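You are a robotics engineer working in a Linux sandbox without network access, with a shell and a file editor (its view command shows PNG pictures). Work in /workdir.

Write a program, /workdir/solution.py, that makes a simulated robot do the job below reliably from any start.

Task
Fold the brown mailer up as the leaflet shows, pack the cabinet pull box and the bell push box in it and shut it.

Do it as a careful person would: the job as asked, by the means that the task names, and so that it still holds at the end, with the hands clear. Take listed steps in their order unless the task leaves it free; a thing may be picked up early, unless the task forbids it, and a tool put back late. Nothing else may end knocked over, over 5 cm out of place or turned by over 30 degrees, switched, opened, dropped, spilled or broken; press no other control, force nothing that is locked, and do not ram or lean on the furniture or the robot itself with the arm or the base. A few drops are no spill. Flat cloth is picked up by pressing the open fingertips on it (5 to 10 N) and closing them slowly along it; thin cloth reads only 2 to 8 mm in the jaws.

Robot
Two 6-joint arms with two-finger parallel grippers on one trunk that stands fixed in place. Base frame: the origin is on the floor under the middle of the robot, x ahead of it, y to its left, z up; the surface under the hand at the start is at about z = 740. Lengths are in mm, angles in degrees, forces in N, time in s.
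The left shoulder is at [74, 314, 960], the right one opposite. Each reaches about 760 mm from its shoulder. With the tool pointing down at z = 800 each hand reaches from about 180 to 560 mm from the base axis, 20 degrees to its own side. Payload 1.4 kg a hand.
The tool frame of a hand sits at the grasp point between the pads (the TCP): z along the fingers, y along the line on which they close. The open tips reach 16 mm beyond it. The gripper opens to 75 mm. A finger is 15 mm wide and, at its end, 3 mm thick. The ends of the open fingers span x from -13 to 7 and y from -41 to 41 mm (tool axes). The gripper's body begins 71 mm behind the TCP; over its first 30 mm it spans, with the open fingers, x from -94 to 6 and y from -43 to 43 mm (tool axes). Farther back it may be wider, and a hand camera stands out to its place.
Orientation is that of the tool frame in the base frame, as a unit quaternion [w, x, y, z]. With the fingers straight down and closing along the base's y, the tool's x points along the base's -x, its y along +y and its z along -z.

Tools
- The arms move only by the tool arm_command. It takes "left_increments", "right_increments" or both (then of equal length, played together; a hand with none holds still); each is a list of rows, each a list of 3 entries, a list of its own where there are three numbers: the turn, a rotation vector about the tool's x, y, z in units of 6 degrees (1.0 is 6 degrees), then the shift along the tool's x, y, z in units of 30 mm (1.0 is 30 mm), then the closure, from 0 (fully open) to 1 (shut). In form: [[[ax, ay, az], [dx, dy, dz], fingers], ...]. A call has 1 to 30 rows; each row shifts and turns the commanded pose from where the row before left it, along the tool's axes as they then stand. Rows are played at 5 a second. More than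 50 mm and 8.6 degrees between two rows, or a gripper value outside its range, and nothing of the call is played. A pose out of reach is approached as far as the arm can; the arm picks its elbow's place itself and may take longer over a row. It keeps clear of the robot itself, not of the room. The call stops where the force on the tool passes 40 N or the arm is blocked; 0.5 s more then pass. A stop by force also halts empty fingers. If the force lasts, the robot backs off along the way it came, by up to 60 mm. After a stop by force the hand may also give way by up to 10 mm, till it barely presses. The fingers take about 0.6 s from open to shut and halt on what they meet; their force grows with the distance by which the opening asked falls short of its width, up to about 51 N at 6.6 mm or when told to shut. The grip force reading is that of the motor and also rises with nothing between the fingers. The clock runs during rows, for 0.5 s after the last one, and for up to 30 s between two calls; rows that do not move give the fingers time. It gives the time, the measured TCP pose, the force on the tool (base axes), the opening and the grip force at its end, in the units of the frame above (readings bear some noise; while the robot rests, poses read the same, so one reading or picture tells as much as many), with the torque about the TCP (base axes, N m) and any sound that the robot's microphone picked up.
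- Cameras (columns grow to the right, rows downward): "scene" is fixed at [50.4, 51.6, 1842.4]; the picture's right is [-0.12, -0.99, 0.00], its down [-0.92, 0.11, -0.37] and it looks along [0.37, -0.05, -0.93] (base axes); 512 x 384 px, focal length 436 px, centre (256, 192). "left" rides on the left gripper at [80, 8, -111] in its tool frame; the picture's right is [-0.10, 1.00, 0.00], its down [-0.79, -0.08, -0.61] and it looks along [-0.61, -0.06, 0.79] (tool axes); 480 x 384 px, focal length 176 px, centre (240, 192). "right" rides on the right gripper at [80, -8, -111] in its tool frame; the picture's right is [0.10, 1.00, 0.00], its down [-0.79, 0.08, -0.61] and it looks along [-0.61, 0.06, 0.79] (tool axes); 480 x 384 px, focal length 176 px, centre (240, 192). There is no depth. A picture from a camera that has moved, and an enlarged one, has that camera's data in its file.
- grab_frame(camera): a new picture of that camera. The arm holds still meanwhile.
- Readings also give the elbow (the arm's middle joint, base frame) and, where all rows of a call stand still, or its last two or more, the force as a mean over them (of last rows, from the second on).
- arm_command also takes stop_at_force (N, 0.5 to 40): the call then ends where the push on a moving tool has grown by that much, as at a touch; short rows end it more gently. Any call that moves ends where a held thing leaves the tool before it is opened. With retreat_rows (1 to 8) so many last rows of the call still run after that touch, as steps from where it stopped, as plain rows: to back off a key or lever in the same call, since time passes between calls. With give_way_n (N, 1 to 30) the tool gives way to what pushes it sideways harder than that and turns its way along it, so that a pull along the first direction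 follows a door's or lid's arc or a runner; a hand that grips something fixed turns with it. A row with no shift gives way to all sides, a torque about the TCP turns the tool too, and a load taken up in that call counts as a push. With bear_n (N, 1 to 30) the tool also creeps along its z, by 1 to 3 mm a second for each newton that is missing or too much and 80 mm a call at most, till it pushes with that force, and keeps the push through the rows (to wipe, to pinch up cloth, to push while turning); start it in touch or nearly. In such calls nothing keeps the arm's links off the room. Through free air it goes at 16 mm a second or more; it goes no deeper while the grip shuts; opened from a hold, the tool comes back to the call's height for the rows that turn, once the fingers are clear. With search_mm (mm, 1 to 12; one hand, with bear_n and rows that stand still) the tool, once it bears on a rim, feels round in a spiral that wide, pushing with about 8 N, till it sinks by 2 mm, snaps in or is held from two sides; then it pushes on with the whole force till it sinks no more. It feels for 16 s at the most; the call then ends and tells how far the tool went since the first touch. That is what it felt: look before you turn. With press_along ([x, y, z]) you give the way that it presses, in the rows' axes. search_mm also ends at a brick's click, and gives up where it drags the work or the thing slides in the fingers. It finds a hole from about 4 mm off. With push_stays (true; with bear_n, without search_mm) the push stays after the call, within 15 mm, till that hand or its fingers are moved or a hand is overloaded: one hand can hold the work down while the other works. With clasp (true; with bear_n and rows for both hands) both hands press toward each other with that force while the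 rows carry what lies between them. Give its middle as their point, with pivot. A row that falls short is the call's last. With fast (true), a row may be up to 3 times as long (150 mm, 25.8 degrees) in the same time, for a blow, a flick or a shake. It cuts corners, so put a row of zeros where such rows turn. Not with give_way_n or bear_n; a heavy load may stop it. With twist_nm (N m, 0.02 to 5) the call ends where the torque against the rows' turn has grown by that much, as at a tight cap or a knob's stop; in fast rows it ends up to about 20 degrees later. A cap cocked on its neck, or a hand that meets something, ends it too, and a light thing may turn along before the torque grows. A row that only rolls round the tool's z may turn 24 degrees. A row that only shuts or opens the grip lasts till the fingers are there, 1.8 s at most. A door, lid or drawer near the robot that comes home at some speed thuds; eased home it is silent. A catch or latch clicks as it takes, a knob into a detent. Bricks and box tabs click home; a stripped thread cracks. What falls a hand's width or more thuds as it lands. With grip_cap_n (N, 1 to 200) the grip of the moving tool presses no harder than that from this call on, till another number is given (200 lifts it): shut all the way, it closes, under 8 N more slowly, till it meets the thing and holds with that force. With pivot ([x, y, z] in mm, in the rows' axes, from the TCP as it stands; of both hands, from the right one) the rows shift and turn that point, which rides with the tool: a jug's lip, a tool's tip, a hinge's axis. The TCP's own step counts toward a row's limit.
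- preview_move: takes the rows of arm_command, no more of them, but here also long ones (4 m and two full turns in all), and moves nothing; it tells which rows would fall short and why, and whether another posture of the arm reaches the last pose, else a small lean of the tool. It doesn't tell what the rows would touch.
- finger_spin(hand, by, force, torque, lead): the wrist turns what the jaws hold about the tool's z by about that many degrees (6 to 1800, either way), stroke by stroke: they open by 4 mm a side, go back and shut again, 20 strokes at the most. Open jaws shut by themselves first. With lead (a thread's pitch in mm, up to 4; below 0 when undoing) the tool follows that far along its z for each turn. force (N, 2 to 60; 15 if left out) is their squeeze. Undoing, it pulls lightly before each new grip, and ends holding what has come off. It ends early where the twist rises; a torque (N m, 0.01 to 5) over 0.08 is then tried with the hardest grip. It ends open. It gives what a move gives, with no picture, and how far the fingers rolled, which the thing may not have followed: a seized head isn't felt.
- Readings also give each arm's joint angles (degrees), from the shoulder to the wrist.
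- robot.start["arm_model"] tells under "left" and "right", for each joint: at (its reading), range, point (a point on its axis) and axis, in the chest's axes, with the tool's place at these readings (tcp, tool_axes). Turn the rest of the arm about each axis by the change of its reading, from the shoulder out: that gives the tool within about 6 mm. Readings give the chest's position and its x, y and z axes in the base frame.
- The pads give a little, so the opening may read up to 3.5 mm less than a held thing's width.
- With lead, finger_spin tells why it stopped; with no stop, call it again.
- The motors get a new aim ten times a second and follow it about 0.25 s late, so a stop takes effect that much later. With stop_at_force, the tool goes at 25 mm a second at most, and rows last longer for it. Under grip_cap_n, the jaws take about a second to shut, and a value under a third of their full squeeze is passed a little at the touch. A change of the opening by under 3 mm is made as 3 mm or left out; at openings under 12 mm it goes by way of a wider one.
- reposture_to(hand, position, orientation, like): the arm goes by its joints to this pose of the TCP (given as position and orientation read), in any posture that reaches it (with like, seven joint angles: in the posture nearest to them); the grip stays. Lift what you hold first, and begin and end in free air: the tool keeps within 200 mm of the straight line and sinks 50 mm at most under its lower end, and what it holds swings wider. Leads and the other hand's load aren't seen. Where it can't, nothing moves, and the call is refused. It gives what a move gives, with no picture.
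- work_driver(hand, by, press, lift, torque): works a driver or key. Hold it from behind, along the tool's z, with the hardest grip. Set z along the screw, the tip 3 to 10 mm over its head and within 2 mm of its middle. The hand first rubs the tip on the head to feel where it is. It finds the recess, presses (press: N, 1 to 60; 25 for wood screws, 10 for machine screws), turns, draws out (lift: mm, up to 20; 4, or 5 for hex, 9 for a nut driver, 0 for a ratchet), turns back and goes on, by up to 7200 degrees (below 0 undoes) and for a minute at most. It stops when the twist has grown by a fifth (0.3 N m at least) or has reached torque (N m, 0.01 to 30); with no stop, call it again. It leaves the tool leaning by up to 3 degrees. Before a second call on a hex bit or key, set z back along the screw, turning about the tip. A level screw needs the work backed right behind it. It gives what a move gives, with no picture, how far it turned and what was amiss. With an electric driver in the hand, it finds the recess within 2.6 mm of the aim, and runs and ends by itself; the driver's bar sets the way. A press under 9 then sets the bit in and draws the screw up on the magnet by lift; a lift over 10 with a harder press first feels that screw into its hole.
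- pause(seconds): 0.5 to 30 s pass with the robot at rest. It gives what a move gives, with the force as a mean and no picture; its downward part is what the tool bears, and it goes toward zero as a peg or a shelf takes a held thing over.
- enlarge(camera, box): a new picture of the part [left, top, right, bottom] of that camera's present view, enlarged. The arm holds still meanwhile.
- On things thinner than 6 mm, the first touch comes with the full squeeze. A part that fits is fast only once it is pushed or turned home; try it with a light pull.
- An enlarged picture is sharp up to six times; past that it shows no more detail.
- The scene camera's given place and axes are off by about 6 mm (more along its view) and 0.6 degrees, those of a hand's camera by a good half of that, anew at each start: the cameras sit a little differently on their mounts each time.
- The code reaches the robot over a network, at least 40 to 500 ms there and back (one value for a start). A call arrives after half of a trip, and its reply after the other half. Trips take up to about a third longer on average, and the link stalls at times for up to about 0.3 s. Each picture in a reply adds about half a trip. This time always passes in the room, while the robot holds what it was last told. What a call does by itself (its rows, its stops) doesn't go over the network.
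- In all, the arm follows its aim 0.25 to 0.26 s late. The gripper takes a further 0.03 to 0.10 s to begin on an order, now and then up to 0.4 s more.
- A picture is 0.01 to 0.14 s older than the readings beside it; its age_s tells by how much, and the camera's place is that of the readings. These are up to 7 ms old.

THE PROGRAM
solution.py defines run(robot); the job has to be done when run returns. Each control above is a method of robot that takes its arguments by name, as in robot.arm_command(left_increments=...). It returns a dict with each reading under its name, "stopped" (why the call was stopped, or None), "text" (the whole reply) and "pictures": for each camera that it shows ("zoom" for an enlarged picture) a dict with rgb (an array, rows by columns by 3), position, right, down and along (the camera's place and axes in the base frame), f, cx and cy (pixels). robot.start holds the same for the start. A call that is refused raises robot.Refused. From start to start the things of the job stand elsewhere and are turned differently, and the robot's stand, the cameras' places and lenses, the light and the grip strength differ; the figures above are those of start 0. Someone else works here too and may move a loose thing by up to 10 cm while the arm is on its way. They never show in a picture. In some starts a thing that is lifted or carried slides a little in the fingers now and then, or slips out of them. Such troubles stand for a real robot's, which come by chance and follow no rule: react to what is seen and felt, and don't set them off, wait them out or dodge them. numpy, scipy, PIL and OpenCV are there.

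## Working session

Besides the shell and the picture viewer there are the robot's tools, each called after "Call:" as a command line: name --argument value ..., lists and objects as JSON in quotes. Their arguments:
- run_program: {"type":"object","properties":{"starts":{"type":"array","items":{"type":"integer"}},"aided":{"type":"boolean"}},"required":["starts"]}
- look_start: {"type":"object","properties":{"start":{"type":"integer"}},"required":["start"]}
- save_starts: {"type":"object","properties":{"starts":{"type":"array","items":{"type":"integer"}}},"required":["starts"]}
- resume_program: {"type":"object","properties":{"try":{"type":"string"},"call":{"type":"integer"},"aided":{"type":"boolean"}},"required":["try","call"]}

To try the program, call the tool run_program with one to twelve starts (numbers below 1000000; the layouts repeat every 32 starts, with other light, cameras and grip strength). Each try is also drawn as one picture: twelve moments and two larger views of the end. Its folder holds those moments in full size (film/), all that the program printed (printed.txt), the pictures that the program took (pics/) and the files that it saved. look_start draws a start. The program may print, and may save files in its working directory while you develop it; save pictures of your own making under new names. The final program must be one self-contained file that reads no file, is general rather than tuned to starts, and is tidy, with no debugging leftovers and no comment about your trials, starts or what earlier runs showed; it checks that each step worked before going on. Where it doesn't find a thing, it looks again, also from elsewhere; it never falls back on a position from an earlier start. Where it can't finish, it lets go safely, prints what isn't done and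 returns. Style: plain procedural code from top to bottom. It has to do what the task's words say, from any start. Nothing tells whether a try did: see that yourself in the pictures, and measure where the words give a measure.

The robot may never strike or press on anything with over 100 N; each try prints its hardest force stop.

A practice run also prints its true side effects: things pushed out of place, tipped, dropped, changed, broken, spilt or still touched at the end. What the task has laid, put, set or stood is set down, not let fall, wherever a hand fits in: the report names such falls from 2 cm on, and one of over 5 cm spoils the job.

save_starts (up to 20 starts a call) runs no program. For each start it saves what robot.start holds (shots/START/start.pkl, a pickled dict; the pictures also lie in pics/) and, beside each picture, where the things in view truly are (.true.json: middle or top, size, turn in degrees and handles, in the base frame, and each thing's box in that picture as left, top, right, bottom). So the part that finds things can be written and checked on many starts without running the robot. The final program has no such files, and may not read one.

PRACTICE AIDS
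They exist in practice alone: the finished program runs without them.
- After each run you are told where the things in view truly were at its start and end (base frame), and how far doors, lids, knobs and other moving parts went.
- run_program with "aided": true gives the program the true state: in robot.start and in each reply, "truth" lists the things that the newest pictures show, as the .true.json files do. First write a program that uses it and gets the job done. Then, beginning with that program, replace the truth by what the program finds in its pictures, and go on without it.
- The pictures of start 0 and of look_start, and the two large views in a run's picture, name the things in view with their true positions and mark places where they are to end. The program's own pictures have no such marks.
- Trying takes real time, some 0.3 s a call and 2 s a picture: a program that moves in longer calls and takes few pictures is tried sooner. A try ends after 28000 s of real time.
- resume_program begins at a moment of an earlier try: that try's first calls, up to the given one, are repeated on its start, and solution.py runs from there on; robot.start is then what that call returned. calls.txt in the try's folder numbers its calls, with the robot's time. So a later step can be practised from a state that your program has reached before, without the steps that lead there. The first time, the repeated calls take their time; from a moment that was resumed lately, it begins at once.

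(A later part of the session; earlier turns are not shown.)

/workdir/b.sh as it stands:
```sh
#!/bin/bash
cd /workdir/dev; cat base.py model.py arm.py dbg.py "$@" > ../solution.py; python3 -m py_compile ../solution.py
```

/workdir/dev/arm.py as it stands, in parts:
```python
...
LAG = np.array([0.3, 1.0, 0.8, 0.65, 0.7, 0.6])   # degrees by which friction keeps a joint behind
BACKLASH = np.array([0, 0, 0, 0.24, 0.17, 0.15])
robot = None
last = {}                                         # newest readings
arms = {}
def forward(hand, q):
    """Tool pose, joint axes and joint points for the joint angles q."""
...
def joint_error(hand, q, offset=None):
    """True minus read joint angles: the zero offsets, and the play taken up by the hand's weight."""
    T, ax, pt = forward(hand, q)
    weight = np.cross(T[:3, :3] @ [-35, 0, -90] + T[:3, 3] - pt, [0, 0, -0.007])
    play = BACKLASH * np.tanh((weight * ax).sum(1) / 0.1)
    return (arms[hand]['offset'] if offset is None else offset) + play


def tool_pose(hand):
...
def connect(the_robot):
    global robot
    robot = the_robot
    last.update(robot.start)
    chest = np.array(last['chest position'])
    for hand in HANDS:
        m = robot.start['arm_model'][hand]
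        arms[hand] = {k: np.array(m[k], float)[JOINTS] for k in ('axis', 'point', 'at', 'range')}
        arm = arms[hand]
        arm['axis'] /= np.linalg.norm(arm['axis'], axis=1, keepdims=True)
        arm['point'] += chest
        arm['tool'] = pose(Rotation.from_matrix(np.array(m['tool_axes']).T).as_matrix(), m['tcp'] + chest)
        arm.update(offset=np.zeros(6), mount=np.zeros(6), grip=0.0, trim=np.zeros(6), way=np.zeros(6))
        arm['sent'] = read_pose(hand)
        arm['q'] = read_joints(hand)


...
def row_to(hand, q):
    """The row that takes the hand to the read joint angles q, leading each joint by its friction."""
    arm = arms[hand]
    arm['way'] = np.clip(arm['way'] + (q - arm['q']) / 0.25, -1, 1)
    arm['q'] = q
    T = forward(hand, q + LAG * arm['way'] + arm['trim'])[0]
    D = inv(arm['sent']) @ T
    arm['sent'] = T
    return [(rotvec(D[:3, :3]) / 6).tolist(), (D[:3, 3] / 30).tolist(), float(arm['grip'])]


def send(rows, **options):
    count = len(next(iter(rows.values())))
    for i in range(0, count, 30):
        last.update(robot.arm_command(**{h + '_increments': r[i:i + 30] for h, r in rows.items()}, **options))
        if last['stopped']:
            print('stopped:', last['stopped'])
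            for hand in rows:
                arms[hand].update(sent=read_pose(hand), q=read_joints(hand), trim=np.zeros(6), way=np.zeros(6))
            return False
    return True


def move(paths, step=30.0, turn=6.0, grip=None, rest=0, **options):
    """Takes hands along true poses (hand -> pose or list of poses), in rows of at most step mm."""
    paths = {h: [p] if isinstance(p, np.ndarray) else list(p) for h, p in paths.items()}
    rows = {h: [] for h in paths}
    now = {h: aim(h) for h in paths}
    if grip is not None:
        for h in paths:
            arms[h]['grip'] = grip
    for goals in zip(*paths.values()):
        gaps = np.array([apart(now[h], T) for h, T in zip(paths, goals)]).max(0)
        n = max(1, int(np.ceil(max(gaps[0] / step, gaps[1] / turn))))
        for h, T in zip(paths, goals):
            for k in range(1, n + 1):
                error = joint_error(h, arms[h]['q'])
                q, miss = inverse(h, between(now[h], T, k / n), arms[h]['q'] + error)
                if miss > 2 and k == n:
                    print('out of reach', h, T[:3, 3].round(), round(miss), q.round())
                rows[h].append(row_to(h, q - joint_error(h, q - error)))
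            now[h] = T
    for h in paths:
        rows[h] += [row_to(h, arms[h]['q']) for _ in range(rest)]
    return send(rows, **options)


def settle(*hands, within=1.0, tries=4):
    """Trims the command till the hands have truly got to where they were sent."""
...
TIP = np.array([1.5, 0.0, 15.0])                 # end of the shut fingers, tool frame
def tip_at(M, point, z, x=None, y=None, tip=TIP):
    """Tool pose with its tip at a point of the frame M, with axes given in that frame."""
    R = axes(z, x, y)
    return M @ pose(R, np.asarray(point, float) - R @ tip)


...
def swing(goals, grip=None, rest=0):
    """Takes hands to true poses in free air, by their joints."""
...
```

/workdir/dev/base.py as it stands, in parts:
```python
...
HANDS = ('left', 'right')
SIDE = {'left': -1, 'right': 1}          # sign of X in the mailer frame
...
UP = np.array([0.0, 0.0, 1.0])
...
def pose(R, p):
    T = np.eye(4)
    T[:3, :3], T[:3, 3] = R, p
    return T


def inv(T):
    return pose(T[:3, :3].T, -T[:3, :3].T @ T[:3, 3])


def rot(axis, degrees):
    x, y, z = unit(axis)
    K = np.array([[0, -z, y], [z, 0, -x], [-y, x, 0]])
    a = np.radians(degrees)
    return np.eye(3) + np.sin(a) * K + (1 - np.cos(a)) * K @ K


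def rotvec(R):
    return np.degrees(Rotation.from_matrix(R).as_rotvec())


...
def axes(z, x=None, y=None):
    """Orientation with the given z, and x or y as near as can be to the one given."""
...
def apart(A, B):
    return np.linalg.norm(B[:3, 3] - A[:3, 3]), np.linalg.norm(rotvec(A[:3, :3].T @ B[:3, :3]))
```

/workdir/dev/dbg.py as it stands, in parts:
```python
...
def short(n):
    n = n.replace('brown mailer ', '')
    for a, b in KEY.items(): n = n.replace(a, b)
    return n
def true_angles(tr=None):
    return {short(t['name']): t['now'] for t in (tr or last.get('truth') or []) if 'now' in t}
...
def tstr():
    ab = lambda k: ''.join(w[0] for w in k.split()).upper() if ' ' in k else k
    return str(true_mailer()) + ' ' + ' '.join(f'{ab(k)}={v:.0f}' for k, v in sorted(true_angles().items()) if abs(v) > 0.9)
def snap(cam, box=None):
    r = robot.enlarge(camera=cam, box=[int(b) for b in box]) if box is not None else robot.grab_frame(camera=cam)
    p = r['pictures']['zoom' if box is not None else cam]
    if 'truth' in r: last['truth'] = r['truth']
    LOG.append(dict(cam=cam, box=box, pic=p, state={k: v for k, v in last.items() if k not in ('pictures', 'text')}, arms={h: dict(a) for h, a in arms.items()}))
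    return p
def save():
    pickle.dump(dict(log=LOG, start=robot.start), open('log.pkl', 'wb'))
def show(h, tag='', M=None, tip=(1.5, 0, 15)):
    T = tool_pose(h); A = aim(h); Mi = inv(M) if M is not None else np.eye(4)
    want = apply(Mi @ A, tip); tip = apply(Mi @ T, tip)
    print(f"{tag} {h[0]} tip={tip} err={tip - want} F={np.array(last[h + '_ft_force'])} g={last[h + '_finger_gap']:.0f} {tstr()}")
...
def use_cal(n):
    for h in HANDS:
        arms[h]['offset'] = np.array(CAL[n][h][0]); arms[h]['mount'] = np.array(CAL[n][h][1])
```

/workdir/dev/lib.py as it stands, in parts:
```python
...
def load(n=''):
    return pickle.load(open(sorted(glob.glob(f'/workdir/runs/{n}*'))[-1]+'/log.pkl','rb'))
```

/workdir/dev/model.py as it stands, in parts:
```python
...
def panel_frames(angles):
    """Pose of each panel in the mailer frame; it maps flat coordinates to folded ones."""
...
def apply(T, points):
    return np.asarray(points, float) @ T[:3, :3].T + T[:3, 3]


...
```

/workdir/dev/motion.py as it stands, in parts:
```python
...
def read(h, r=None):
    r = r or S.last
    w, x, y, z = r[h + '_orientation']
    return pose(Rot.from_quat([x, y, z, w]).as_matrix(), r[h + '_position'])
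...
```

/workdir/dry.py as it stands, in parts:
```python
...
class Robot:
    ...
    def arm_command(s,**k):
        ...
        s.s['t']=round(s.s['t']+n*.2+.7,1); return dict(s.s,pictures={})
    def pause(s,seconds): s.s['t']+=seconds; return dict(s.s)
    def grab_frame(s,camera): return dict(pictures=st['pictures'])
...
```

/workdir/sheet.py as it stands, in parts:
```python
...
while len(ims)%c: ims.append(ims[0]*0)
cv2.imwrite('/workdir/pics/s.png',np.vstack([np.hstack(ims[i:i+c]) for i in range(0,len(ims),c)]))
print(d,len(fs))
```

Call:
run_program --starts '[11]' --aided true

```text
start 11: the program ran to its end; ended at 24 s after 16 calls; force stops 0; side effects: return mailer is still touched; picture: runs/012_start11/film.png
truly, at the start (base frame, mm): brown mailer middle [369.0, 14.0, 741.0], turned -94.0 degrees; cabinet pull box middle [390.0, 347.0, 750.0], turned -19.0 degrees; brown mailer inside top [373.0, 13.0, 743.0], turned -94.0 degrees; bell push box middle [494.0, -270.0, 750.0], turned 17.0 degrees; brown mailer left front ear middle [284.0, 142.0, 741.0], turned to -0.0 degrees (shut 90.0, open 0.0); brown mailer left outer wall middle [378.0, 145.0, 741.0], turned to 0.0 degrees (shut 90.0, open 0.0); brown mailer left wall top middle [380.0, 182.0, 741.0], turned to 0.0 degrees (shut 90.0, open 0.0); brown mailer front wall middle [275.0, 20.0, 741.0], turned to 0.0 degrees (shut 90.0, open 0.0); brown mailer left inner wall middle [383.0, 218.0, 741.0], turned to 0.0 degrees (shut 90.0, open 0.0); brown mailer right front ear middle [267.0, -102.0, 741.0], turned to -0.0 degrees (shut 90.0, open 0.0); brown mailer left back ear middle [471.0, 130.0, 741.0], turned to 0.0 degrees (shut 90.0, open 0.0); brown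 mailer right outer wall middle [360.0, -118.0, 741.0], turned to 0.0 degrees (shut 90.0, open 0.0); brown mailer right wall top middle [358.0, -155.0, 741.0], turned to 0.0 degrees (shut 90.0, open 0.0); brown mailer back wall middle [464.0, 7.0, 741.0], turned to -0.0 degrees (shut 90.0, open 0.0); brown mailer right inner wall middle [355.0, -191.0, 741.0], turned to 0.0 degrees (shut 90.0, open 0.0); brown mailer right back ear middle [454.0, -115.0, 741.0], turned to 0.0 degrees (shut 90.0, open 0.0)
truly, at the end (base frame, mm): brown mailer middle [381.0, 1.0, 741.0], turned -92.0 degrees; cabinet pull box middle [390.0, 347.0, 750.0], turned -19.0 degrees; brown mailer inside top [385.0, 1.0, 743.0], turned -92.0 degrees; bell push box middle [494.0, -270.0, 750.0], turned 17.0 degrees; brown mailer left outer wall middle [385.0, 133.0, 742.0], turned to 0.0 degrees (shut 90.0, open 0.0); brown mailer front wall middle [287.0, 4.0, 741.0], turned to 0.0 degrees (shut 90.0, open 0.0); brown mailer right front ear middle [284.0, -118.0, 742.0], turned to 0.0 degrees (shut 90.0, open 0.0); brown mailer left wall top middle [386.0, 170.0, 742.0], turned to -0.0 degrees (shut 90.0, open 0.0); brown mailer left front ear middle [291.0, 126.0, 742.0], turned to 0.0 degrees (shut 90.0, open 0.0); brown mailer left back ear middle [478.0, 121.0, 742.0], turned to 0.0 degrees (shut 90.0, open 0.0); brown mailer right outer wall middle [377.0, -131.0, 741.0], turned to -0.0 degrees (shut 90.0, open 0.0); brown mailer left inner wall middle [387.0, 206.0, 742.0], turned to -0.0 degrees (shut 90.0, open 0.0); brown mailer back wall middle [476.0, -1.0, 741.0], turned to -0.0 degrees (shut 90.0, open 0.0); brown mailer right wall top middle [376.0, -167.0, 741.0], turned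 to 0.0 degrees (shut 90.0, open 0.0); brown mailer right inner wall middle [375.0, -204.0, 742.0], turned to 0.0 degrees (shut 90.0, open 0.0); brown mailer right back ear middle [471.0, -124.0, 742.0], turned to 0.0 degrees (shut 90.0, open 0.0)
truly, parts that move: brown mailer left front ear turns from 90 (shut) to 0 (open) degrees: -0 at the start, -0 to -0 on the way, 0 at the end; brown mailer left outer wall turns from 90 (shut) to 0 (open) degrees: 0 at the start, 0 to 0 on the way, 0 at the end; brown mailer left wall top turns from 90 (shut) to 0 (open) degrees: 0 at the start, 0 to 0 on the way, -0 at the end; brown mailer front wall turns from 90 (shut) to 0 (open) degrees: 0 at the start, 0 to 0 on the way, 0 at the end; brown mailer left inner wall turns from 90 (shut) to 0 (open) degrees: 0 at the start, 0 to 0 on the way, -0 at the end; brown mailer right front ear turns from 90 (shut) to 0 (open) degrees: -0 at the start, -0 to -0 on the way, 0 at the end; brown mailer left back ear turns from 90 (shut) to 0 (open) degrees: 0 at the start, 0 to 0 on the way, 0 at the end; brown mailer right outer wall turns from 90 (shut) to 0 (open) degrees: 0 at the start, 0 to 0 on the way, -0 at the end
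 l tip=[-59.1  -1.8   1.2] err=[10.9  8.2 17.2] F=[-3.3  3.7 12.9] g=0 375,4,741,-94,0 
 r tip=[  77.6 -133.4    0.6] err=[-0.5  0.7  1.6] F=[-0.7  0.2  6.6] g=75 375,4,741,-94,0 
push r tip=[  78.7 -126.6    0.4] err=[  0.7 -21.6   1.4] F=[-7.3 -1.6  5.9] g=75 375,4,741,-94,0 
Z1 r tip=[  81.9 -114.7    1.9] err=[ 3.9 -9.7  0.9] F=[-3.2 -2.2  0.5] g=75 380,2,741,-92,0 
Z4 r tip=[  79.4 -113.     3. ] err=[ 1.3 -7.9 -1. ] F=[-2.  -1.5 -1.3] g=75 381,1,741,-92,0 
Z7 r tip=[  78.4 -109.4    4.4] err=[ 0.4 -4.4 -2.6] F=[ 0.   0.1 -2.8] g=75 381,1,741,-92,0 
Z10 r tip=[  75.9 -107.3    8.6] err=[-2.1 -2.3 -1.4] F=[-1.  1. -3.] g=75 381,1,741,-92,0 
Z13 r tip=[  74.1 -106.1   12.2] err=[-3.9 -1.1 -0.8] F=[ 0.   0.2 -3.4] g=75 381,1,741,-92,0 
Z16 r tip=[  74.9 -106.6   13.1] err=[-3.1 -1.6 -2.9] F=[-0.8 -0.8 -3.2] g=75 381,1,741,-92,0 
Z19 r tip=[  74.7 -106.6   16.9] err=[-3.3 -1.6 -2.1] F=[ 0.5 -0.3 -4.5] g=75 381,1,741,-92,0
```

```bash
cd /workdir && python3 - <<'EOF'
s=open('dev/arm.py').read()
s=s.replace('''BACKLASH =''','''STIFF = np.radians([80, 80, 80, 10, 10, 10]) * 1000   # N mm per degree
BACKLASH =''')
s=s.replace('''    arm['way'] = np.clip(arm['way'] + (q - arm['q']) / 0.25, -1, 1)
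    arm['q'] = q
    T = forward(hand, q + LAG * arm['way'] + arm['trim'])[0]
''','''    T, ax, pt = forward(hand, q)
    lean = np.cross(ax, apply(T, arm['tip']) - pt) @ arm['push'] / STIFF
    arm['way'] = np.clip(arm['way'] + (q + lean - arm['q'] - arm['lean']) / 0.25, -1, 1)
    arm.update(q=q, lean=lean)
    T = forward(hand, q + lean + LAG * arm['way'] + arm['trim'])[0]
''')
s=s.replace("way=np.zeros(6))\n        arm['sent']","way=np.zeros(6),\n                   lean=np.zeros(6), push=np.zeros(3), tip=TIP)\n        arm['sent']")
s=s.replace("way=np.zeros(6))\n            return False","way=np.zeros(6),\n                                  lean=np.zeros(6), push=np.zeros(3))\n            return False")
s=s.replace("def move(paths, step=30.0, turn=6.0, grip=None, rest=0, **options):","def move(paths, step=30.0, turn=6.0, grip=None, rest=0, push=None, **options):")
s=s.replace('''    for goals in zip(*paths.values()):
        gaps = np.array([apart(now[h], T) for h, T in zip(paths, goals)]).max(0)
        n = max(1, int(np.ceil(max(gaps[0] / step, gaps[1] / turn))))
        for h, T in zip(paths, goals):
            for k in range(1, n + 1):
''','''    for goals in zip(*paths.values()):
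        gaps = np.array([apart(now[h], T) for h, T in zip(paths, goals)]).max(0)
        more = {h: (push or {}).get(h, arms[h]['push']) - arms[h]['push'] for h in paths}
        n = max(1, int(np.ceil(max(gaps[0] / step, gaps[1] / turn, max(map(np.linalg.norm, more.values())) / 3))))
        for h, T in zip(paths, goals):
            for k in range(1, n + 1):
                arms[h]['push'] = arms[h]['push'] + more[h] / n
''')
open('dev/arm.py','w').write(s)
EOF
cat > dev/e4.py <<'EOF'
def run(r):
    connect(r); use_cal(11)
    M=pose(rot(UP,-94),[369,14,741.5]); V=lambda *v: M[:3,:3]@v
    down=axes([0,0,-1],x=[-1,0,0])
    swing({h:pose(down,[250,-SIDE[h]*400,950]) for h in HANDS})
    snap('scene')
    FT=[1.5,37.5,15]; arms['right']['tip']=FT
    L=lambda z: tip_at(M,[-70,-10,z],[0.75,0.1,-1],x=[-1,0,0])
    R=lambda Y,Z,al=15: tip_at(M,[78,Y,Z],[0,np.tan(np.radians(al)),-1],x=[1,0,0],tip=FT)
    arms['left']['grip']=1
    swing({'left':L(60),'right':R(-134,60)})
    move({'left':L(10),'right':R(-134,10)},step=15,rest=2); settle(*HANDS)
    move({'left':L(4),'right':R(-132,0)},step=3)
    move({'left':L(4),'right':R(-132,0)},push={'left':V(0,0,-25),'right':V(0,0,-1.5)},rest=1)
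    show('left','',M); show('right','',M,FT)
    move({'left':L(4),'right':R(-127,0)},push={'left':V(0,-3,-25),'right':V(0,6,-1.5)},rest=1); show('right','push',M,FT); show('left','',M)
    snap('right',[200,120,360,240])
    for Z in range(1,26,3):
        move({'right':R(-127+Z*Z/132,Z)},push={'right':V(0,6,0)},step=3,rest=1); show('right',f'Z{Z}',M,FT)
    snap('right')
    save()
EOF
./b.sh e4.py && python3 dry.py 11 | tail -1
```

```text
dry ok, t= 26.7
```

Call:
run_program --starts '[11]' --aided true

```text
start 11: the program ran to its end; ended at 30 s after 22 calls; force stops 0; side effects: return mailer is still touched; picture: runs/013_start11/film.png
truly, at the start (base frame, mm): brown mailer middle [369.0, 14.0, 741.0], turned -94.0 degrees; cabinet pull box middle [390.0, 347.0, 750.0], turned -19.0 degrees; brown mailer inside top [373.0, 13.0, 743.0], turned -94.0 degrees; bell push box middle [494.0, -270.0, 750.0], turned 17.0 degrees; brown mailer left front ear middle [284.0, 142.0, 741.0], turned to -0.0 degrees (shut 90.0, open 0.0); brown mailer left outer wall middle [378.0, 145.0, 741.0], turned to 0.0 degrees (shut 90.0, open 0.0); brown mailer left wall top middle [380.0, 182.0, 741.0], turned to 0.0 degrees (shut 90.0, open 0.0); brown mailer front wall middle [275.0, 20.0, 741.0], turned to 0.0 degrees (shut 90.0, open 0.0); brown mailer left inner wall middle [383.0, 218.0, 741.0], turned to 0.0 degrees (shut 90.0, open 0.0); brown mailer right front ear middle [267.0, -102.0, 741.0], turned to -0.0 degrees (shut 90.0, open 0.0); brown mailer left back ear middle [471.0, 130.0, 741.0], turned to 0.0 degrees (shut 90.0, open 0.0); brown mailer right outer wall middle [360.0, -118.0, 741.0], turned to 0.0 degrees (shut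 90.0, open 0.0); brown mailer right wall top middle [358.0, -155.0, 741.0], turned to 0.0 degrees (shut 90.0, open 0.0); brown mailer back wall middle [464.0, 7.0, 741.0], turned to -0.0 degrees (shut 90.0, open 0.0); brown mailer right inner wall middle [355.0, -191.0, 741.0], turned to 0.0 degrees (shut 90.0, open 0.0); brown mailer right back ear middle [454.0, -115.0, 741.0], turned to 0.0 degrees (shut 90.0, open 0.0)
truly, at the end (base frame, mm): brown mailer middle [373.0, 14.0, 741.0], turned -92.0 degrees; cabinet pull box middle [390.0, 347.0, 750.0], turned -19.0 degrees; brown mailer inside top [377.0, 14.0, 743.0], turned -92.0 degrees; bell push box middle [494.0, -270.0, 750.0], turned 17.0 degrees; brown mailer left outer wall middle [376.0, 146.0, 742.0], turned to 0.0 degrees (shut 90.0, open 0.0); brown mailer right front ear middle [275.0, -106.0, 742.0], turned to 0.0 degrees (shut 90.0, open 0.0); brown mailer left wall top middle [378.0, 183.0, 742.0], turned to -0.0 degrees (shut 90.0, open 0.0); brown mailer front wall middle [278.0, 17.0, 742.0], turned to 0.1 degrees (shut 90.0, open 0.0); brown mailer left front ear middle [283.0, 139.0, 742.0], turned to 0.0 degrees (shut 90.0, open 0.0); brown mailer right outer wall middle [369.0, -118.0, 742.0], turned to 0.0 degrees (shut 90.0, open 0.0); brown mailer left back ear middle [470.0, 134.0, 742.0], turned to 0.0 degrees (shut 90.0, open 0.0); brown mailer left inner wall middle [379.0, 219.0, 742.0], turned to -0.0 degrees (shut 90.0, open 0.0); brown mailer right wall top middle [368.0, -155.0, 742.0], turned to 0.0 degrees (shut 90.0, open 0.0); brown mailer back wall middle [468.0, 11.0, 741.0], turned to 0.0 degrees (shut 90.0, open 0.0); brown mailer right inner wall middle [366.0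, -191.0, 742.0], turned to 0.0 degrees (shut 90.0, open 0.0); brown mailer right back ear middle [463.0, -111.0, 742.0], turned to 0.0 degrees (shut 90.0, open 0.0)
truly, parts that move: brown mailer left front ear turns from 90 (shut) to 0 (open) degrees: -0 at the start, -0 to -0 on the way, 0 at the end; brown mailer left outer wall turns from 90 (shut) to 0 (open) degrees: 0 at the start, 0 to 0 on the way, 0 at the end; brown mailer left wall top turns from 90 (shut) to 0 (open) degrees: 0 at the start, 0 to 0 on the way, -0 at the end; brown mailer front wall turns from 90 (shut) to 0 (open) degrees: 0 at the start, 0 to 6.2 on the way, 0.1 at the end; brown mailer left inner wall turns from 90 (shut) to 0 (open) degrees: 0 at the start, 0 to 0 on the way, -0 at the end; brown mailer right front ear turns from 90 (shut) to 0 (open) degrees: -0 at the start, -0 to -0 on the way, 0 at the end; brown mailer left back ear turns from 90 (shut) to 0 (open) degrees: 0 at the start, 0 to 0 on the way, 0 at the end; brown mailer right outer wall turns from 90 (shut) to 0 (open) degrees: 0 at the start, 0 to 0 on the way, 0 at the end
 l tip=[-76.2 -19.   -5.4] err=[-6.2 -9.  -9.4] F=[ 1.1  1.4 23.6] g=0 369,14,741,-94,0 
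 r tip=[  77.6 -132.6    0.3] err=[-0.4 -0.6  0.3] F=[-2.4 -1.2  5.4] g=75 369,14,741,-94,0 
push r tip=[  78.6 -124.3    0.9] err=[0.6 2.7 0.9] F=[-7.8 -4.1  0.7] g=75 370,14,741,-93,0 
 l tip=[-75.9 -20.2  -6. ] err=[ -5.9 -10.2 -10. ] F=[ 3.4  1.3 26.1] g=0 370,14,741,-93,0 
Z1 r tip=[  80.2 -122.2    2.1] err=[2.2 4.8 1.1] F=[-5.8 -2.1 -3.6] g=75 371,14,741,-92,0 
Z4 r tip=[  80.5 -121.3    2.6] err=[ 2.5  5.6 -1.4] F=[-5.4  0.1 -3.4] g=75 372,14,741,-92,0 front=1
Z7 r tip=[  80.7 -120.9    4.4] err=[ 2.7  5.7 -2.6] F=[-4.9  0.7 -4.6] g=75 372,14,741,-92,0 front=2
Z10 r tip=[  80.9 -120.2    7. ] err=[ 2.9  6.1 -3. ] F=[-5.2  0.8 -5.1] g=75 372,14,741,-92,0 front=5
Z13 r tip=[  81.  -120.3    8.8] err=[ 3.   5.4 -4.2] F=[-4.4 -0.9 -4.9] g=75 372,14,741,-92,0 front=6
Z16 r tip=[ 72.9 -96.6  22.9] err=[-5.1 28.5  6.9] F=[ 0.   0.3 -2.6] g=75 373,14,741,-92,0 
Z19 r tip=[ 72.7 -95.4  24.3] err=[-5.3 28.9  5.3] F=[-1.2 -0.3 -3.6] g=75 373,14,741,-92,0 
Z22 r tip=[ 70.1 -92.9  27.1] err=[-7.9 30.5  5.1] F=[-1.   0.4 -3. ] g=75 373,14,741,-92,0 
Z25 r tip=[ 69.6 -91.1  29.8] err=[-8.4 31.1  4.8] F=[-1.3  0.6 -3.9] g=75 373,14,741,-92,0
```

```bash
cd /workdir && cat >> dev/dbg.py <<'EOF'
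FLATC = {'front': (0, -94.7), 'back': (0, 95.2), 'lid': (0, 188.2), 'flap': (0, 278)}
for _s, _k in (('left', -1), ('right', 1)):
    FLATC.update({_s + ' ' + n: (_k * x, y) for n, x, y in (('front ear', 122.5, -93.7), ('back ear', 122.5, 93.7), ('outer', 132, 0), ('top', 168.9, 0), ('inner', 205.1, 0), ('wing', 112, 189))})
KNOWN = {}
def true_M(tr=None):
    tr = tr or last['truth']; KNOWN.update(true_angles(tr)); F = panel_frames(KNOWN)
    m = [t for t in tr if t['name'] == 'brown mailer'][0]
    A = [[0, 0, 0]]; B = [m['centre']]
    for t in tr:
        n = short(t['name'])
        if n in FLATC:
            A.append(apply(F[n], [*FLATC[n], 0])); B.append(t['centre'])
    A = np.array(A, float); B = np.array(B, float)
    f = lambda x: np.r_[(apply(pose(rot(UP, x[2]), [x[0], x[1], 741.5]), A) - B)[:, :2].ravel(), (x[2] - m['yaw']) * 1.0]
    x = least_squares(f, [*m['centre'][:2], m['yaw']], loss='soft_l1').x
    return pose(rot(UP, x[2]), [x[0], x[1], 741.5])
EOF
cat > dev/e4.py <<'EOF'
def run(r):
    connect(r); use_cal(11)
    down=axes([0,0,-1],x=[-1,0,0])
    swing({h:pose(down,[250,-SIDE[h]*400,950]) for h in HANDS})
    snap('scene')
    M=true_M(); V=lambda *v: M[:3,:3]@v
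    FT=[1.5,37.5,15]; arms['right']['tip']=FT
    L=lambda z: tip_at(M,[20,25,z],[0.7,-0.1,-1],x=[-1,0,0])
    R=lambda Y,Z: tip_at(M,[45,Y,Z],[0,np.tan(np.radians(al)),-1],x=[1,0,0],tip=FT)
    arms['left']['grip']=1; al=15
    swing({'left':L(60),'right':R(-134,60)})
    move({'left':L(10)},step=15,rest=2); settle('left')
    move({'left':L(3)},step=3); move({'left':L(3)},push={'left':V(0,0,-20)})
    for al,N,step,pre in ((15,6,3,-3),(15,6,10,-3),(15,10,3,-3),(5,6,3,-3),(5,10,6,-3),(28,6,3,-3),(28,10,6,-3),(-4,8,4,-3),(40,8,4,-4)):
        M=true_M()
        move({'right':R(-134,12)},step=15,rest=1); settle('right')
        move({'right':R(-131,0)},step=4)
        move({'right':R(-131,0)},push={'right':V(0,0,pre)})
        move({'right':R(-127.7,0)},push={'right':V(0,N,pre)},rest=1); show('right',f'al{al} N{N} st{step}',M,FT)
        move({'right':R(-127,11)},push={'right':V(0,N,0)},step=step); show('right','   11',M,FT)
        if true_angles()['front']>3:
            move({'right':R(-123,24)},step=step); show('right','   24',M,FT)
        move({'right':R(-123,24)},push={'right':V(0,0,0)}); move({'right':R(-140,24)},step=10,rest=1); print('   free',tstr())
        if true_angles()['front']>3: break
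    save()
EOF
./b.sh e4.py && python3 dry.py 11 | tail -1
```

```text
dry ok, t= 96.8
```

Call:
run_program --starts '[11]' --aided true

```text
start 11: the program ran to its end; ended at 122 s after 105 calls; force stops 0; side effects: return mailer is still touched; return mailer front is still touched; picture: runs/014_start11/film.png
truly, at the start (base frame, mm): brown mailer middle [369.0, 14.0, 741.0], turned -94.0 degrees; cabinet pull box middle [390.0, 347.0, 750.0], turned -19.0 degrees; brown mailer inside top [373.0, 13.0, 743.0], turned -94.0 degrees; bell push box middle [494.0, -270.0, 750.0], turned 17.0 degrees; brown mailer left front ear middle [284.0, 142.0, 741.0], turned to -0.0 degrees (shut 90.0, open 0.0); brown mailer left outer wall middle [378.0, 145.0, 741.0], turned to 0.0 degrees (shut 90.0, open 0.0); brown mailer left wall top middle [380.0, 182.0, 741.0], turned to 0.0 degrees (shut 90.0, open 0.0); brown mailer front wall middle [275.0, 20.0, 741.0], turned to 0.0 degrees (shut 90.0, open 0.0); brown mailer left inner wall middle [383.0, 218.0, 741.0], turned to 0.0 degrees (shut 90.0, open 0.0); brown mailer right front ear middle [267.0, -102.0, 741.0], turned to -0.0 degrees (shut 90.0, open 0.0); brown mailer left back ear middle [471.0, 130.0, 741.0], turned to 0.0 degrees (shut 90.0, open 0.0); brown mailer right outer wall middle [360.0, -118.0, 741.0], turned to 0.0 degrees (shut 90.0, open 0.0); brown mailer right wall top middle [358.0, -155.0, 741.0], turned to 0.0 degrees (shut 90.0, open 0.0); brown mailer back wall middle [464.0, 7.0, 741.0], turned to -0.0 degrees (shut 90.0, open 0.0); brown mailer right inner wall middle [355.0, -191.0, 741.0], turned to 0.0 degrees (shut 90.0, open 0.0); brown mailer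 right back ear middle [454.0, -115.0, 741.0], turned to 0.0 degrees (shut 90.0, open 0.0)
truly, at the end (base frame, mm): brown mailer middle [370.0, 13.0, 741.0], turned -93.0 degrees; cabinet pull box middle [390.0, 347.0, 750.0], turned -19.0 degrees; brown mailer inside top [374.0, 13.0, 743.0], turned -93.0 degrees; bell push box middle [494.0, -270.0, 750.0], turned 17.0 degrees; brown mailer front wall middle [275.0, 19.0, 741.0], turned to -0.0 degrees (shut 90.0, open 0.0); brown mailer back wall middle [465.0, 7.0, 741.0], turned to 0.0 degrees (shut 90.0, open 0.0); brown mailer right front ear middle [269.0, -104.0, 742.0], turned to 0.0 degrees (shut 90.0, open 0.0); brown mailer right outer wall middle [362.0, -119.0, 741.0], turned to 0.0 degrees (shut 90.0, open 0.0); brown mailer right back ear middle [456.0, -115.0, 741.0], turned to 0.0 degrees (shut 90.0, open 0.0); brown mailer left outer wall middle [378.0, 145.0, 741.0], turned to 0.0 degrees (shut 90.0, open 0.0); brown mailer left back ear middle [471.0, 130.0, 741.0], turned to 0.0 degrees (shut 90.0, open 0.0); brown mailer right wall top middle [360.0, -156.0, 741.0], turned to -0.0 degrees (shut 90.0, open 0.0); brown mailer lid middle [558.0, 2.0, 741.0], turned to -0.0 degrees (shut 90.0, open 0.0); brown mailer left front ear middle [284.0, 141.0, 742.0], turned to 0.0 degrees (shut 90.0, open 0.0); brown mailer left wall top middle [380.0, 182.0, 741.0], turned to -0.0 degrees (shut 90.0, open 0.0); brown mailer right lid wing middle [552.0, -110.0, 741.0], turned to 0.0 degrees (shut 90.0, open 0.0)
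truly, parts that move: brown mailer left front ear turns from 90 (shut) to 0 (open) degrees: -0 at the start, -0 to -0 on the way, 0 at the end; brown mailer left outer wall turns from 90 (shut) to 0 (open) degrees: 0 at the start, 0 to 0 on the way, 0 at the end; brown mailer left wall top turns from 90 (shut) to 0 (open) degrees: 0 at the start, 0 to 0 on the way, -0 at the end; brown mailer front wall turns from 90 (shut) to 0 (open) degrees: 0 at the start, 0 to 8.9 on the way, -0 at the end; brown mailer left inner wall turns from 90 (shut) to 0 (open) degrees: 0 at the start, 0 to 0 on the way, 0 at the end; brown mailer right front ear turns from 90 (shut) to 0 (open) degrees: -0 at the start, -0 to -0 on the way, 0 at the end; brown mailer left back ear turns from 90 (shut) to 0 (open) degrees: 0 at the start, 0 to 0 on the way, 0 at the end; brown mailer right outer wall turns from 90 (shut) to 0 (open) degrees: 0 at the start, 0 to 0 on the way, 0 at the end
al15 N6 st3 r tip=[  44.2 -125.9    1.1] err=[-0.8  1.8  1.1] F=[-9.8 -5.   3.7] g=75 369,14,741,-94,0 
   11 r tip=[  44.1 -125.4    6.4] err=[-0.9  1.6 -4.6] F=[-6.7  0.6 -4.4] g=75 369,14,741,-94,0 front=4
   24 r tip=[  44.4 -124.7   12.5] err=[ -0.6  -1.7 -11.5] F=[-7.8  1.3 -4.8] g=75 369,14,741,-94,0 front=9
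   free 369,14,741,-94,0 
al15 N6 st10 r tip=[  42.4 -126.1    1.4] err=[-2.6  1.6  1.4] F=[-7.7 -1.6  0.5] g=75 369,14,741,-94,0 
   11 r tip=[  42.5 -125.     9.7] err=[-2.5  2.  -1.3] F=[-8.   1.  -3.8] g=75 369,13,741,-94,0 front=6
   24 r tip=[  43.2 -124.2   11.8] err=[ -1.8  -1.2 -12.2] F=[-6.1  1.  -4.1] g=75 370,13,741,-93,0 front=8
   free 370,13,741,-93,0 
al15 N10 st3 r tip=[  41.2 -126.4    1.2] err=[-3.9  1.3  1.2] F=[-8.6 -5.2  3.7] g=75 370,13,741,-93,0 
   11 r tip=[  41.3 -125.7    3. ] err=[-3.7  1.3 -8. ] F=[-8.3 -1.5 -1.7] g=75 370,13,741,-93,0 front=1
   free 370,13,741,-93,0 front=1
al5 N6 st3 r tip=[  49.4 -142.3   -0.2] err=[  4.4 -14.6  -0.2] F=[-7.5 -3.7 10. ] g=75 370,13,741,-93,0 
   11 r tip=[  49.4 -142.3   -0.2] err=[  4.4 -15.3 -11.2] F=[-7.6 -3.8  9.1] g=75 370,13,741,-93,0 
   free 370,13,741,-93,0 
al5 N10 st6 r tip=[  49.  -141.6   -1.4] err=[  4.  -13.9  -1.4] F=[-7.5  0.1 20.4] g=75 370,13,741,-93,0 
   11 r tip=[  49.  -141.6   -1.4] err=[  4.  -14.6 -12.4] F=[-8.4 -1.  19.8] g=75 370,13,741,-93,0 
   free 370,13,741,-93,0 
al28 N6 st3 r tip=[  47.7 -145.2   -0.6] err=[  2.7 -17.5  -0.6] F=[-3.5 -5.8 15.2] g=75 370,13,741,-93,0 
   11 r tip=[  48.9 -142.2    0.2] err=[  3.9 -15.2 -10.8] F=[-6.5 -4.6  3.7] g=75 370,13,741,-93,0 
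   free 370,13,741,-93,0 
al28 N10 st6 r tip=[  49.4 -158.7   -0.4] err=[  4.4 -31.   -0.4] F=[-12.2  -4.7  15.6] g=75 370,13,741,-93,0 
   11 r tip=[  49.  -150.7   -0.1] err=[  4.  -23.7 -11.1] F=[-9.6 -4.6  8.5] g=75 370,13,741,-93,0 
   free 370,13,741,-93,0 
al-4 N8 st4 r tip=[  48.7 -161.5   14.7] err=[  3.7 -33.8  14.7] F=[-5.6 -4.4 23.9] g=74 370,13,741,-93,0 
   11 r tip=[  48.7 -161.5   14.8] err=[  3.7 -34.5   3.8] F=[-6.6 -4.3 23. ] g=74 370,13,741,-93,0 
   free 370,13,741,-93,0 
al40 N8 st4 r tip=[  40.1 -164.7   15.8] err=[ -4.9 -37.   15.8] F=[-3.5 -6.6 13.8] g=75 370,13,741,-93,0 
   11 r tip=[  39.6 -164.7   15.7] err=[ -5.4 -37.7   4.7] F=[-4.7 -6.7 12.7] g=75 370,13,741,-93,0 
   free 370,13,741,-93,0
```

```bash
cd /workdir; cat > film.py <<'EOF'
import sys,glob,numpy as np,cv2
# film.py run cols scale x0 y0 x1 y1 [idx...]
d=sorted(glob.glob('/workdir/runs/'+('' if sys.argv[1]=='last' else sys.argv[1])+'*'))[-1]
c=int(sys.argv[2]); sc=float(sys.argv[3]); x0,y0,x1,y1=map(int,sys.argv[4:8])
fs=sorted(glob.glob(d+'/film/*.png'))
if sys.argv[8:]: fs=[fs[int(i)] for i in sys.argv[8:]]
ims=[]
for f in fs:
    t=cv2.resize(cv2.imread(f)[y0:y1,x0:x1],None,fx=sc,fy=sc,interpolation=cv2.INTER_CUBIC); t=(255*(t/255.)**.75).astype('u1')
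    cv2.putText(t,f.split('/')[-1][:-4],(2,14),0,0.5,(0,255,255),1); ims.append(t)
while len(ims)%c: ims.append(ims[0]*0)
cv2.imwrite('/workdir/pics/s.png',np.vstack([np.hstack(ims[i:i+c]) for i in range(0,len(ims),c)])); print(cv2.imread(fs[0]).shape)
EOF
python3 film.py last 3 1.6 100 120 380 340 2 3 5 7 9 11
```

```text
(400, 640, 3)
```

View /workdir/pics/s.png

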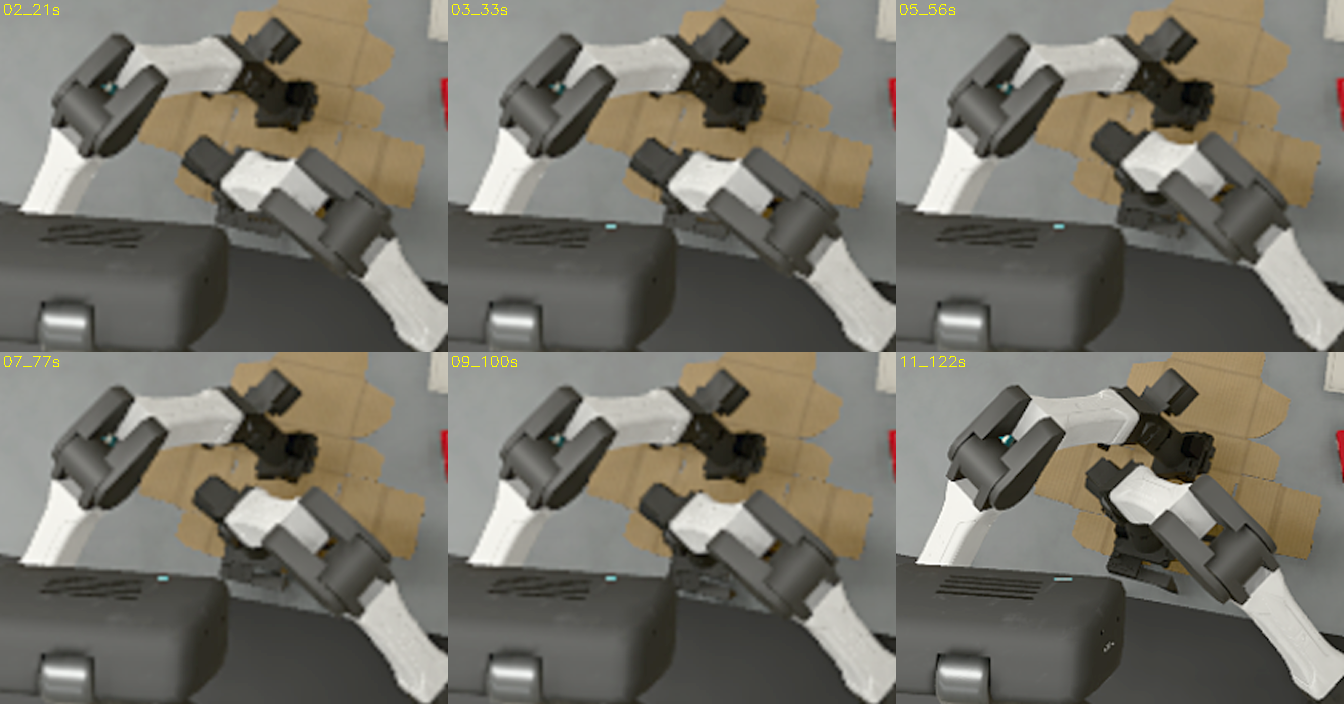

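```bash
cd /workdir && python3 - <<'EOF'
s=open('dev/arm.py').read()
s=s.replace('''        last.update(robot.arm_command(**{h + '_increments': r[i:i + 30] for h, r in rows.items()}, **options))
''','''        reply = robot.arm_command(**{h + '_increments': r[i:i + 30] for h, r in rows.items()}, **options)
        last.update(reply)
        remarks(reply)
''')
open('dev/arm.py','w').write(s)
open('dev/dbg.py','a').write('''
def remarks(reply):
    for line in reply['text'].split('\\n'):
        if not line.startswith(('t:', 'left_', 'right_', 'chest', 'truth')) and 'joints allow' not in line and line.strip():
            print('  >>', line[:300])
def preview(h, T):
    D = inv(arms[h]['sent']) @ T
    r = robot.preview_move(**{h + '_increments': [[(rotvec(D[:3, :3]) / 6).tolist(), (D[:3, 3] / 30).tolist(), 0.0]]})
    return r['text']
''')
s=open('dev/e4.py').read()
s=s.replace("((15,6,3,-3),(15,6,10,-3),(15,10,3,-3),(5,6,3,-3),(5,10,6,-3),(28,6,3,-3),(28,10,6,-3),(-4,8,4,-3),(40,8,4,-4))","((15,6,3,-3),)")
s=s.replace("    save()","""    swing({'left':pose(down,[250,400,950])})
    move({'right':pose(down,[330,-100,900])})
    for nm,R0 in (('cam front',axes([0,0,-1],x=[0,-1,0])),('cam back',down)):
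        for z in (760,800,860,920,1000):
            print(nm,z,preview('right',pose(R0,[100,-100,z]))[:150])
""")
open('dev/e4.py','w').write(s)
EOF
sed -i 's/^    def pause/    def preview_move(s,**k): return dict(text="")\n    def pause/' dry.py; ./b.sh e4.py && python3 dry.py 11 | tail -1
```

```text
dry ok, t= 30.2
```

Call:
run_program --starts '[11]' --aided true

```text
start 11: the program ran to its end; ended at 38 s after 31 calls; force stops 0; side effects: none; picture: runs/015_start11/film.png
truly, at the start (base frame, mm): brown mailer middle [369.0, 14.0, 741.0], turned -94.0 degrees; cabinet pull box middle [390.0, 347.0, 750.0], turned -19.0 degrees; brown mailer inside top [373.0, 13.0, 743.0], turned -94.0 degrees; bell push box middle [494.0, -270.0, 750.0], turned 17.0 degrees; brown mailer left front ear middle [284.0, 142.0, 741.0], turned to -0.0 degrees (shut 90.0, open 0.0); brown mailer left outer wall middle [378.0, 145.0, 741.0], turned to 0.0 degrees (shut 90.0, open 0.0); brown mailer left wall top middle [380.0, 182.0, 741.0], turned to 0.0 degrees (shut 90.0, open 0.0); brown mailer front wall middle [275.0, 20.0, 741.0], turned to 0.0 degrees (shut 90.0, open 0.0); brown mailer left inner wall middle [383.0, 218.0, 741.0], turned to 0.0 degrees (shut 90.0, open 0.0); brown mailer right front ear middle [267.0, -102.0, 741.0], turned to -0.0 degrees (shut 90.0, open 0.0); brown mailer left back ear middle [471.0, 130.0, 741.0], turned to 0.0 degrees (shut 90.0, open 0.0); brown mailer right outer wall middle [360.0, -118.0, 741.0], turned to 0.0 degrees (shut 90.0, open 0.0); brown mailer right wall top middle [358.0, -155.0, 741.0], turned to 0.0 degrees (shut 90.0, open 0.0); brown mailer back wall middle [464.0, 7.0, 741.0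], turned to -0.0 degrees (shut 90.0, open 0.0); brown mailer right inner wall middle [355.0, -191.0, 741.0], turned to 0.0 degrees (shut 90.0, open 0.0); brown mailer right back ear middle [454.0, -115.0, 741.0], turned to 0.0 degrees (shut 90.0, open 0.0)
truly, at the end (base frame, mm): brown mailer middle [369.0, 87.0, 742.0], turned -96.0 degrees; cabinet pull box middle [390.0, 355.0, 750.0], turned -13.0 degrees; brown mailer inside top [373.0, 86.0, 743.0], turned -96.0 degrees; bell push box middle [494.0, -270.0, 750.0], turned 17.0 degrees; brown mailer right inner wall middle [349.0, -118.0, 742.0], turned to 0.0 degrees (shut 90.0, open 0.0); brown mailer right wall top middle [352.0, -82.0, 742.0], turned to -0.0 degrees (shut 90.0, open 0.0); brown mailer right outer wall middle [356.0, -45.0, 742.0], turned to 0.0 degrees (shut 90.0, open 0.0); brown mailer right front ear middle [264.0, -26.0, 742.0], turned to 0.1 degrees (shut 90.0, open 0.0); brown mailer right back ear middle [450.0, -45.0, 742.0], turned to 0.1 degrees (shut 90.0, open 0.0); brown mailer left inner wall middle [389.0, 291.0, 742.0], turned to 0.0 degrees (shut 90.0, open 0.0); brown mailer front wall middle [275.0, 96.0, 742.0], turned to 0.0 degrees (shut 90.0, open 0.0); brown mailer left front ear middle [288.0, 218.0, 742.0], turned to 0.1 degrees (shut 90.0, open 0.0); brown mailer left wall top middle [385.0, 255.0, 742.0], turned to 0.0 degrees (shut 90.0, open 0.0); brown mailer back wall middle [464.0, 77.0, 742.0], turned to 0.0 degrees (shut 90.0, open 0.0); brown mailer right lid wing middle [546.0, -43.0, 742.0], turned to 0.0 degrees (shut 90.0, open 0.0); brown mailer left outer wall middle [382.0, 218.0, 742.0], turned to 0.0 degrees (shut 90.0, open 0.0)
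truly, parts that move: brown mailer left front ear turns from 90 (shut) to 0 (open) degrees: -0 at the start, -0 to 0.1 on the way, 0.1 at the end; brown mailer left outer wall turns from 90 (shut) to 0 (open) degrees: 0 at the start, 0 to 0 on the way, 0 at the end; brown mailer left wall top turns from 90 (shut) to 0 (open) degrees: 0 at the start, 0 to 0 on the way, 0 at the end; brown mailer front wall turns from 90 (shut) to 0 (open) degrees: 0 at the start, 0 to 5 on the way, 0 at the end; brown mailer left inner wall turns from 90 (shut) to 0 (open) degrees: 0 at the start, 0 to 0 on the way, 0 at the end; brown mailer right front ear turns from 90 (shut) to 0 (open) degrees: -0 at the start, -0 to 0.1 on the way, 0.1 at the end; brown mailer left back ear turns from 90 (shut) to 0 (open) degrees: 0 at the start, 0 to 0 on the way, 0 at the end; brown mailer right outer wall turns from 90 (shut) to 0 (open) degrees: 0 at the start, 0 to 0 on the way, 0 at the end
al15 N6 st3 r tip=[  44.8 -126.1    1.1] err=[-0.2  1.6  1.1] F=[-10.4  -4.7   3.8] g=75 369,14,741,-94,0 
   11 r tip=[  44.5 -125.4    7.8] err=[-0.5  1.6 -3.2] F=[-7.2 -1.  -3.8] g=75 369,14,741,-94,0 front=5
   24 r tip=[ 42.6 -94.7  25.7] err=[-2.4 28.3  1.7] F=[ 0.  -0.2 -1.7] g=75 369,14,741,-94,0 
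   free 369,14,741,-94,0 
cam front 760 right hand would fall short: row 1 (row 1: the arm would meet the robot's body; short by 133.0 mm and 44.0 degrees; no clear posture reaches the last 
cam front 800 right hand would fall short: row 1 (row 1: the arm would meet the robot's body; short by 116.0 mm and 41.0 degrees; no clear posture reaches the last 
cam front 860 right hand would fall short: row 1 (row 1: the arm would meet the robot's body; short by 103.0 mm and 40.0 degrees; no clear posture reaches the last 
cam front 920 every row is in reach
cam front 1000 every row is in reach
cam back 760 right hand would fall short: row 1 (row 1: the arm would meet the robot's body; short by 91.0 mm and 0.0 degrees; no clear posture reaches the last po
cam back 800 right hand would fall short: row 1 (row 1: the arm would meet the robot's body; short by 84.0 mm and 0.0 degrees; no clear posture reaches the last po
cam back 860 right hand would fall short: row 1 (row 1: the arm would meet the robot's body; short by 77.0 mm and 0.0 degrees; no clear posture reaches the last po
cam back 920 every row is in reach
cam back 1000 every row is in reach
```

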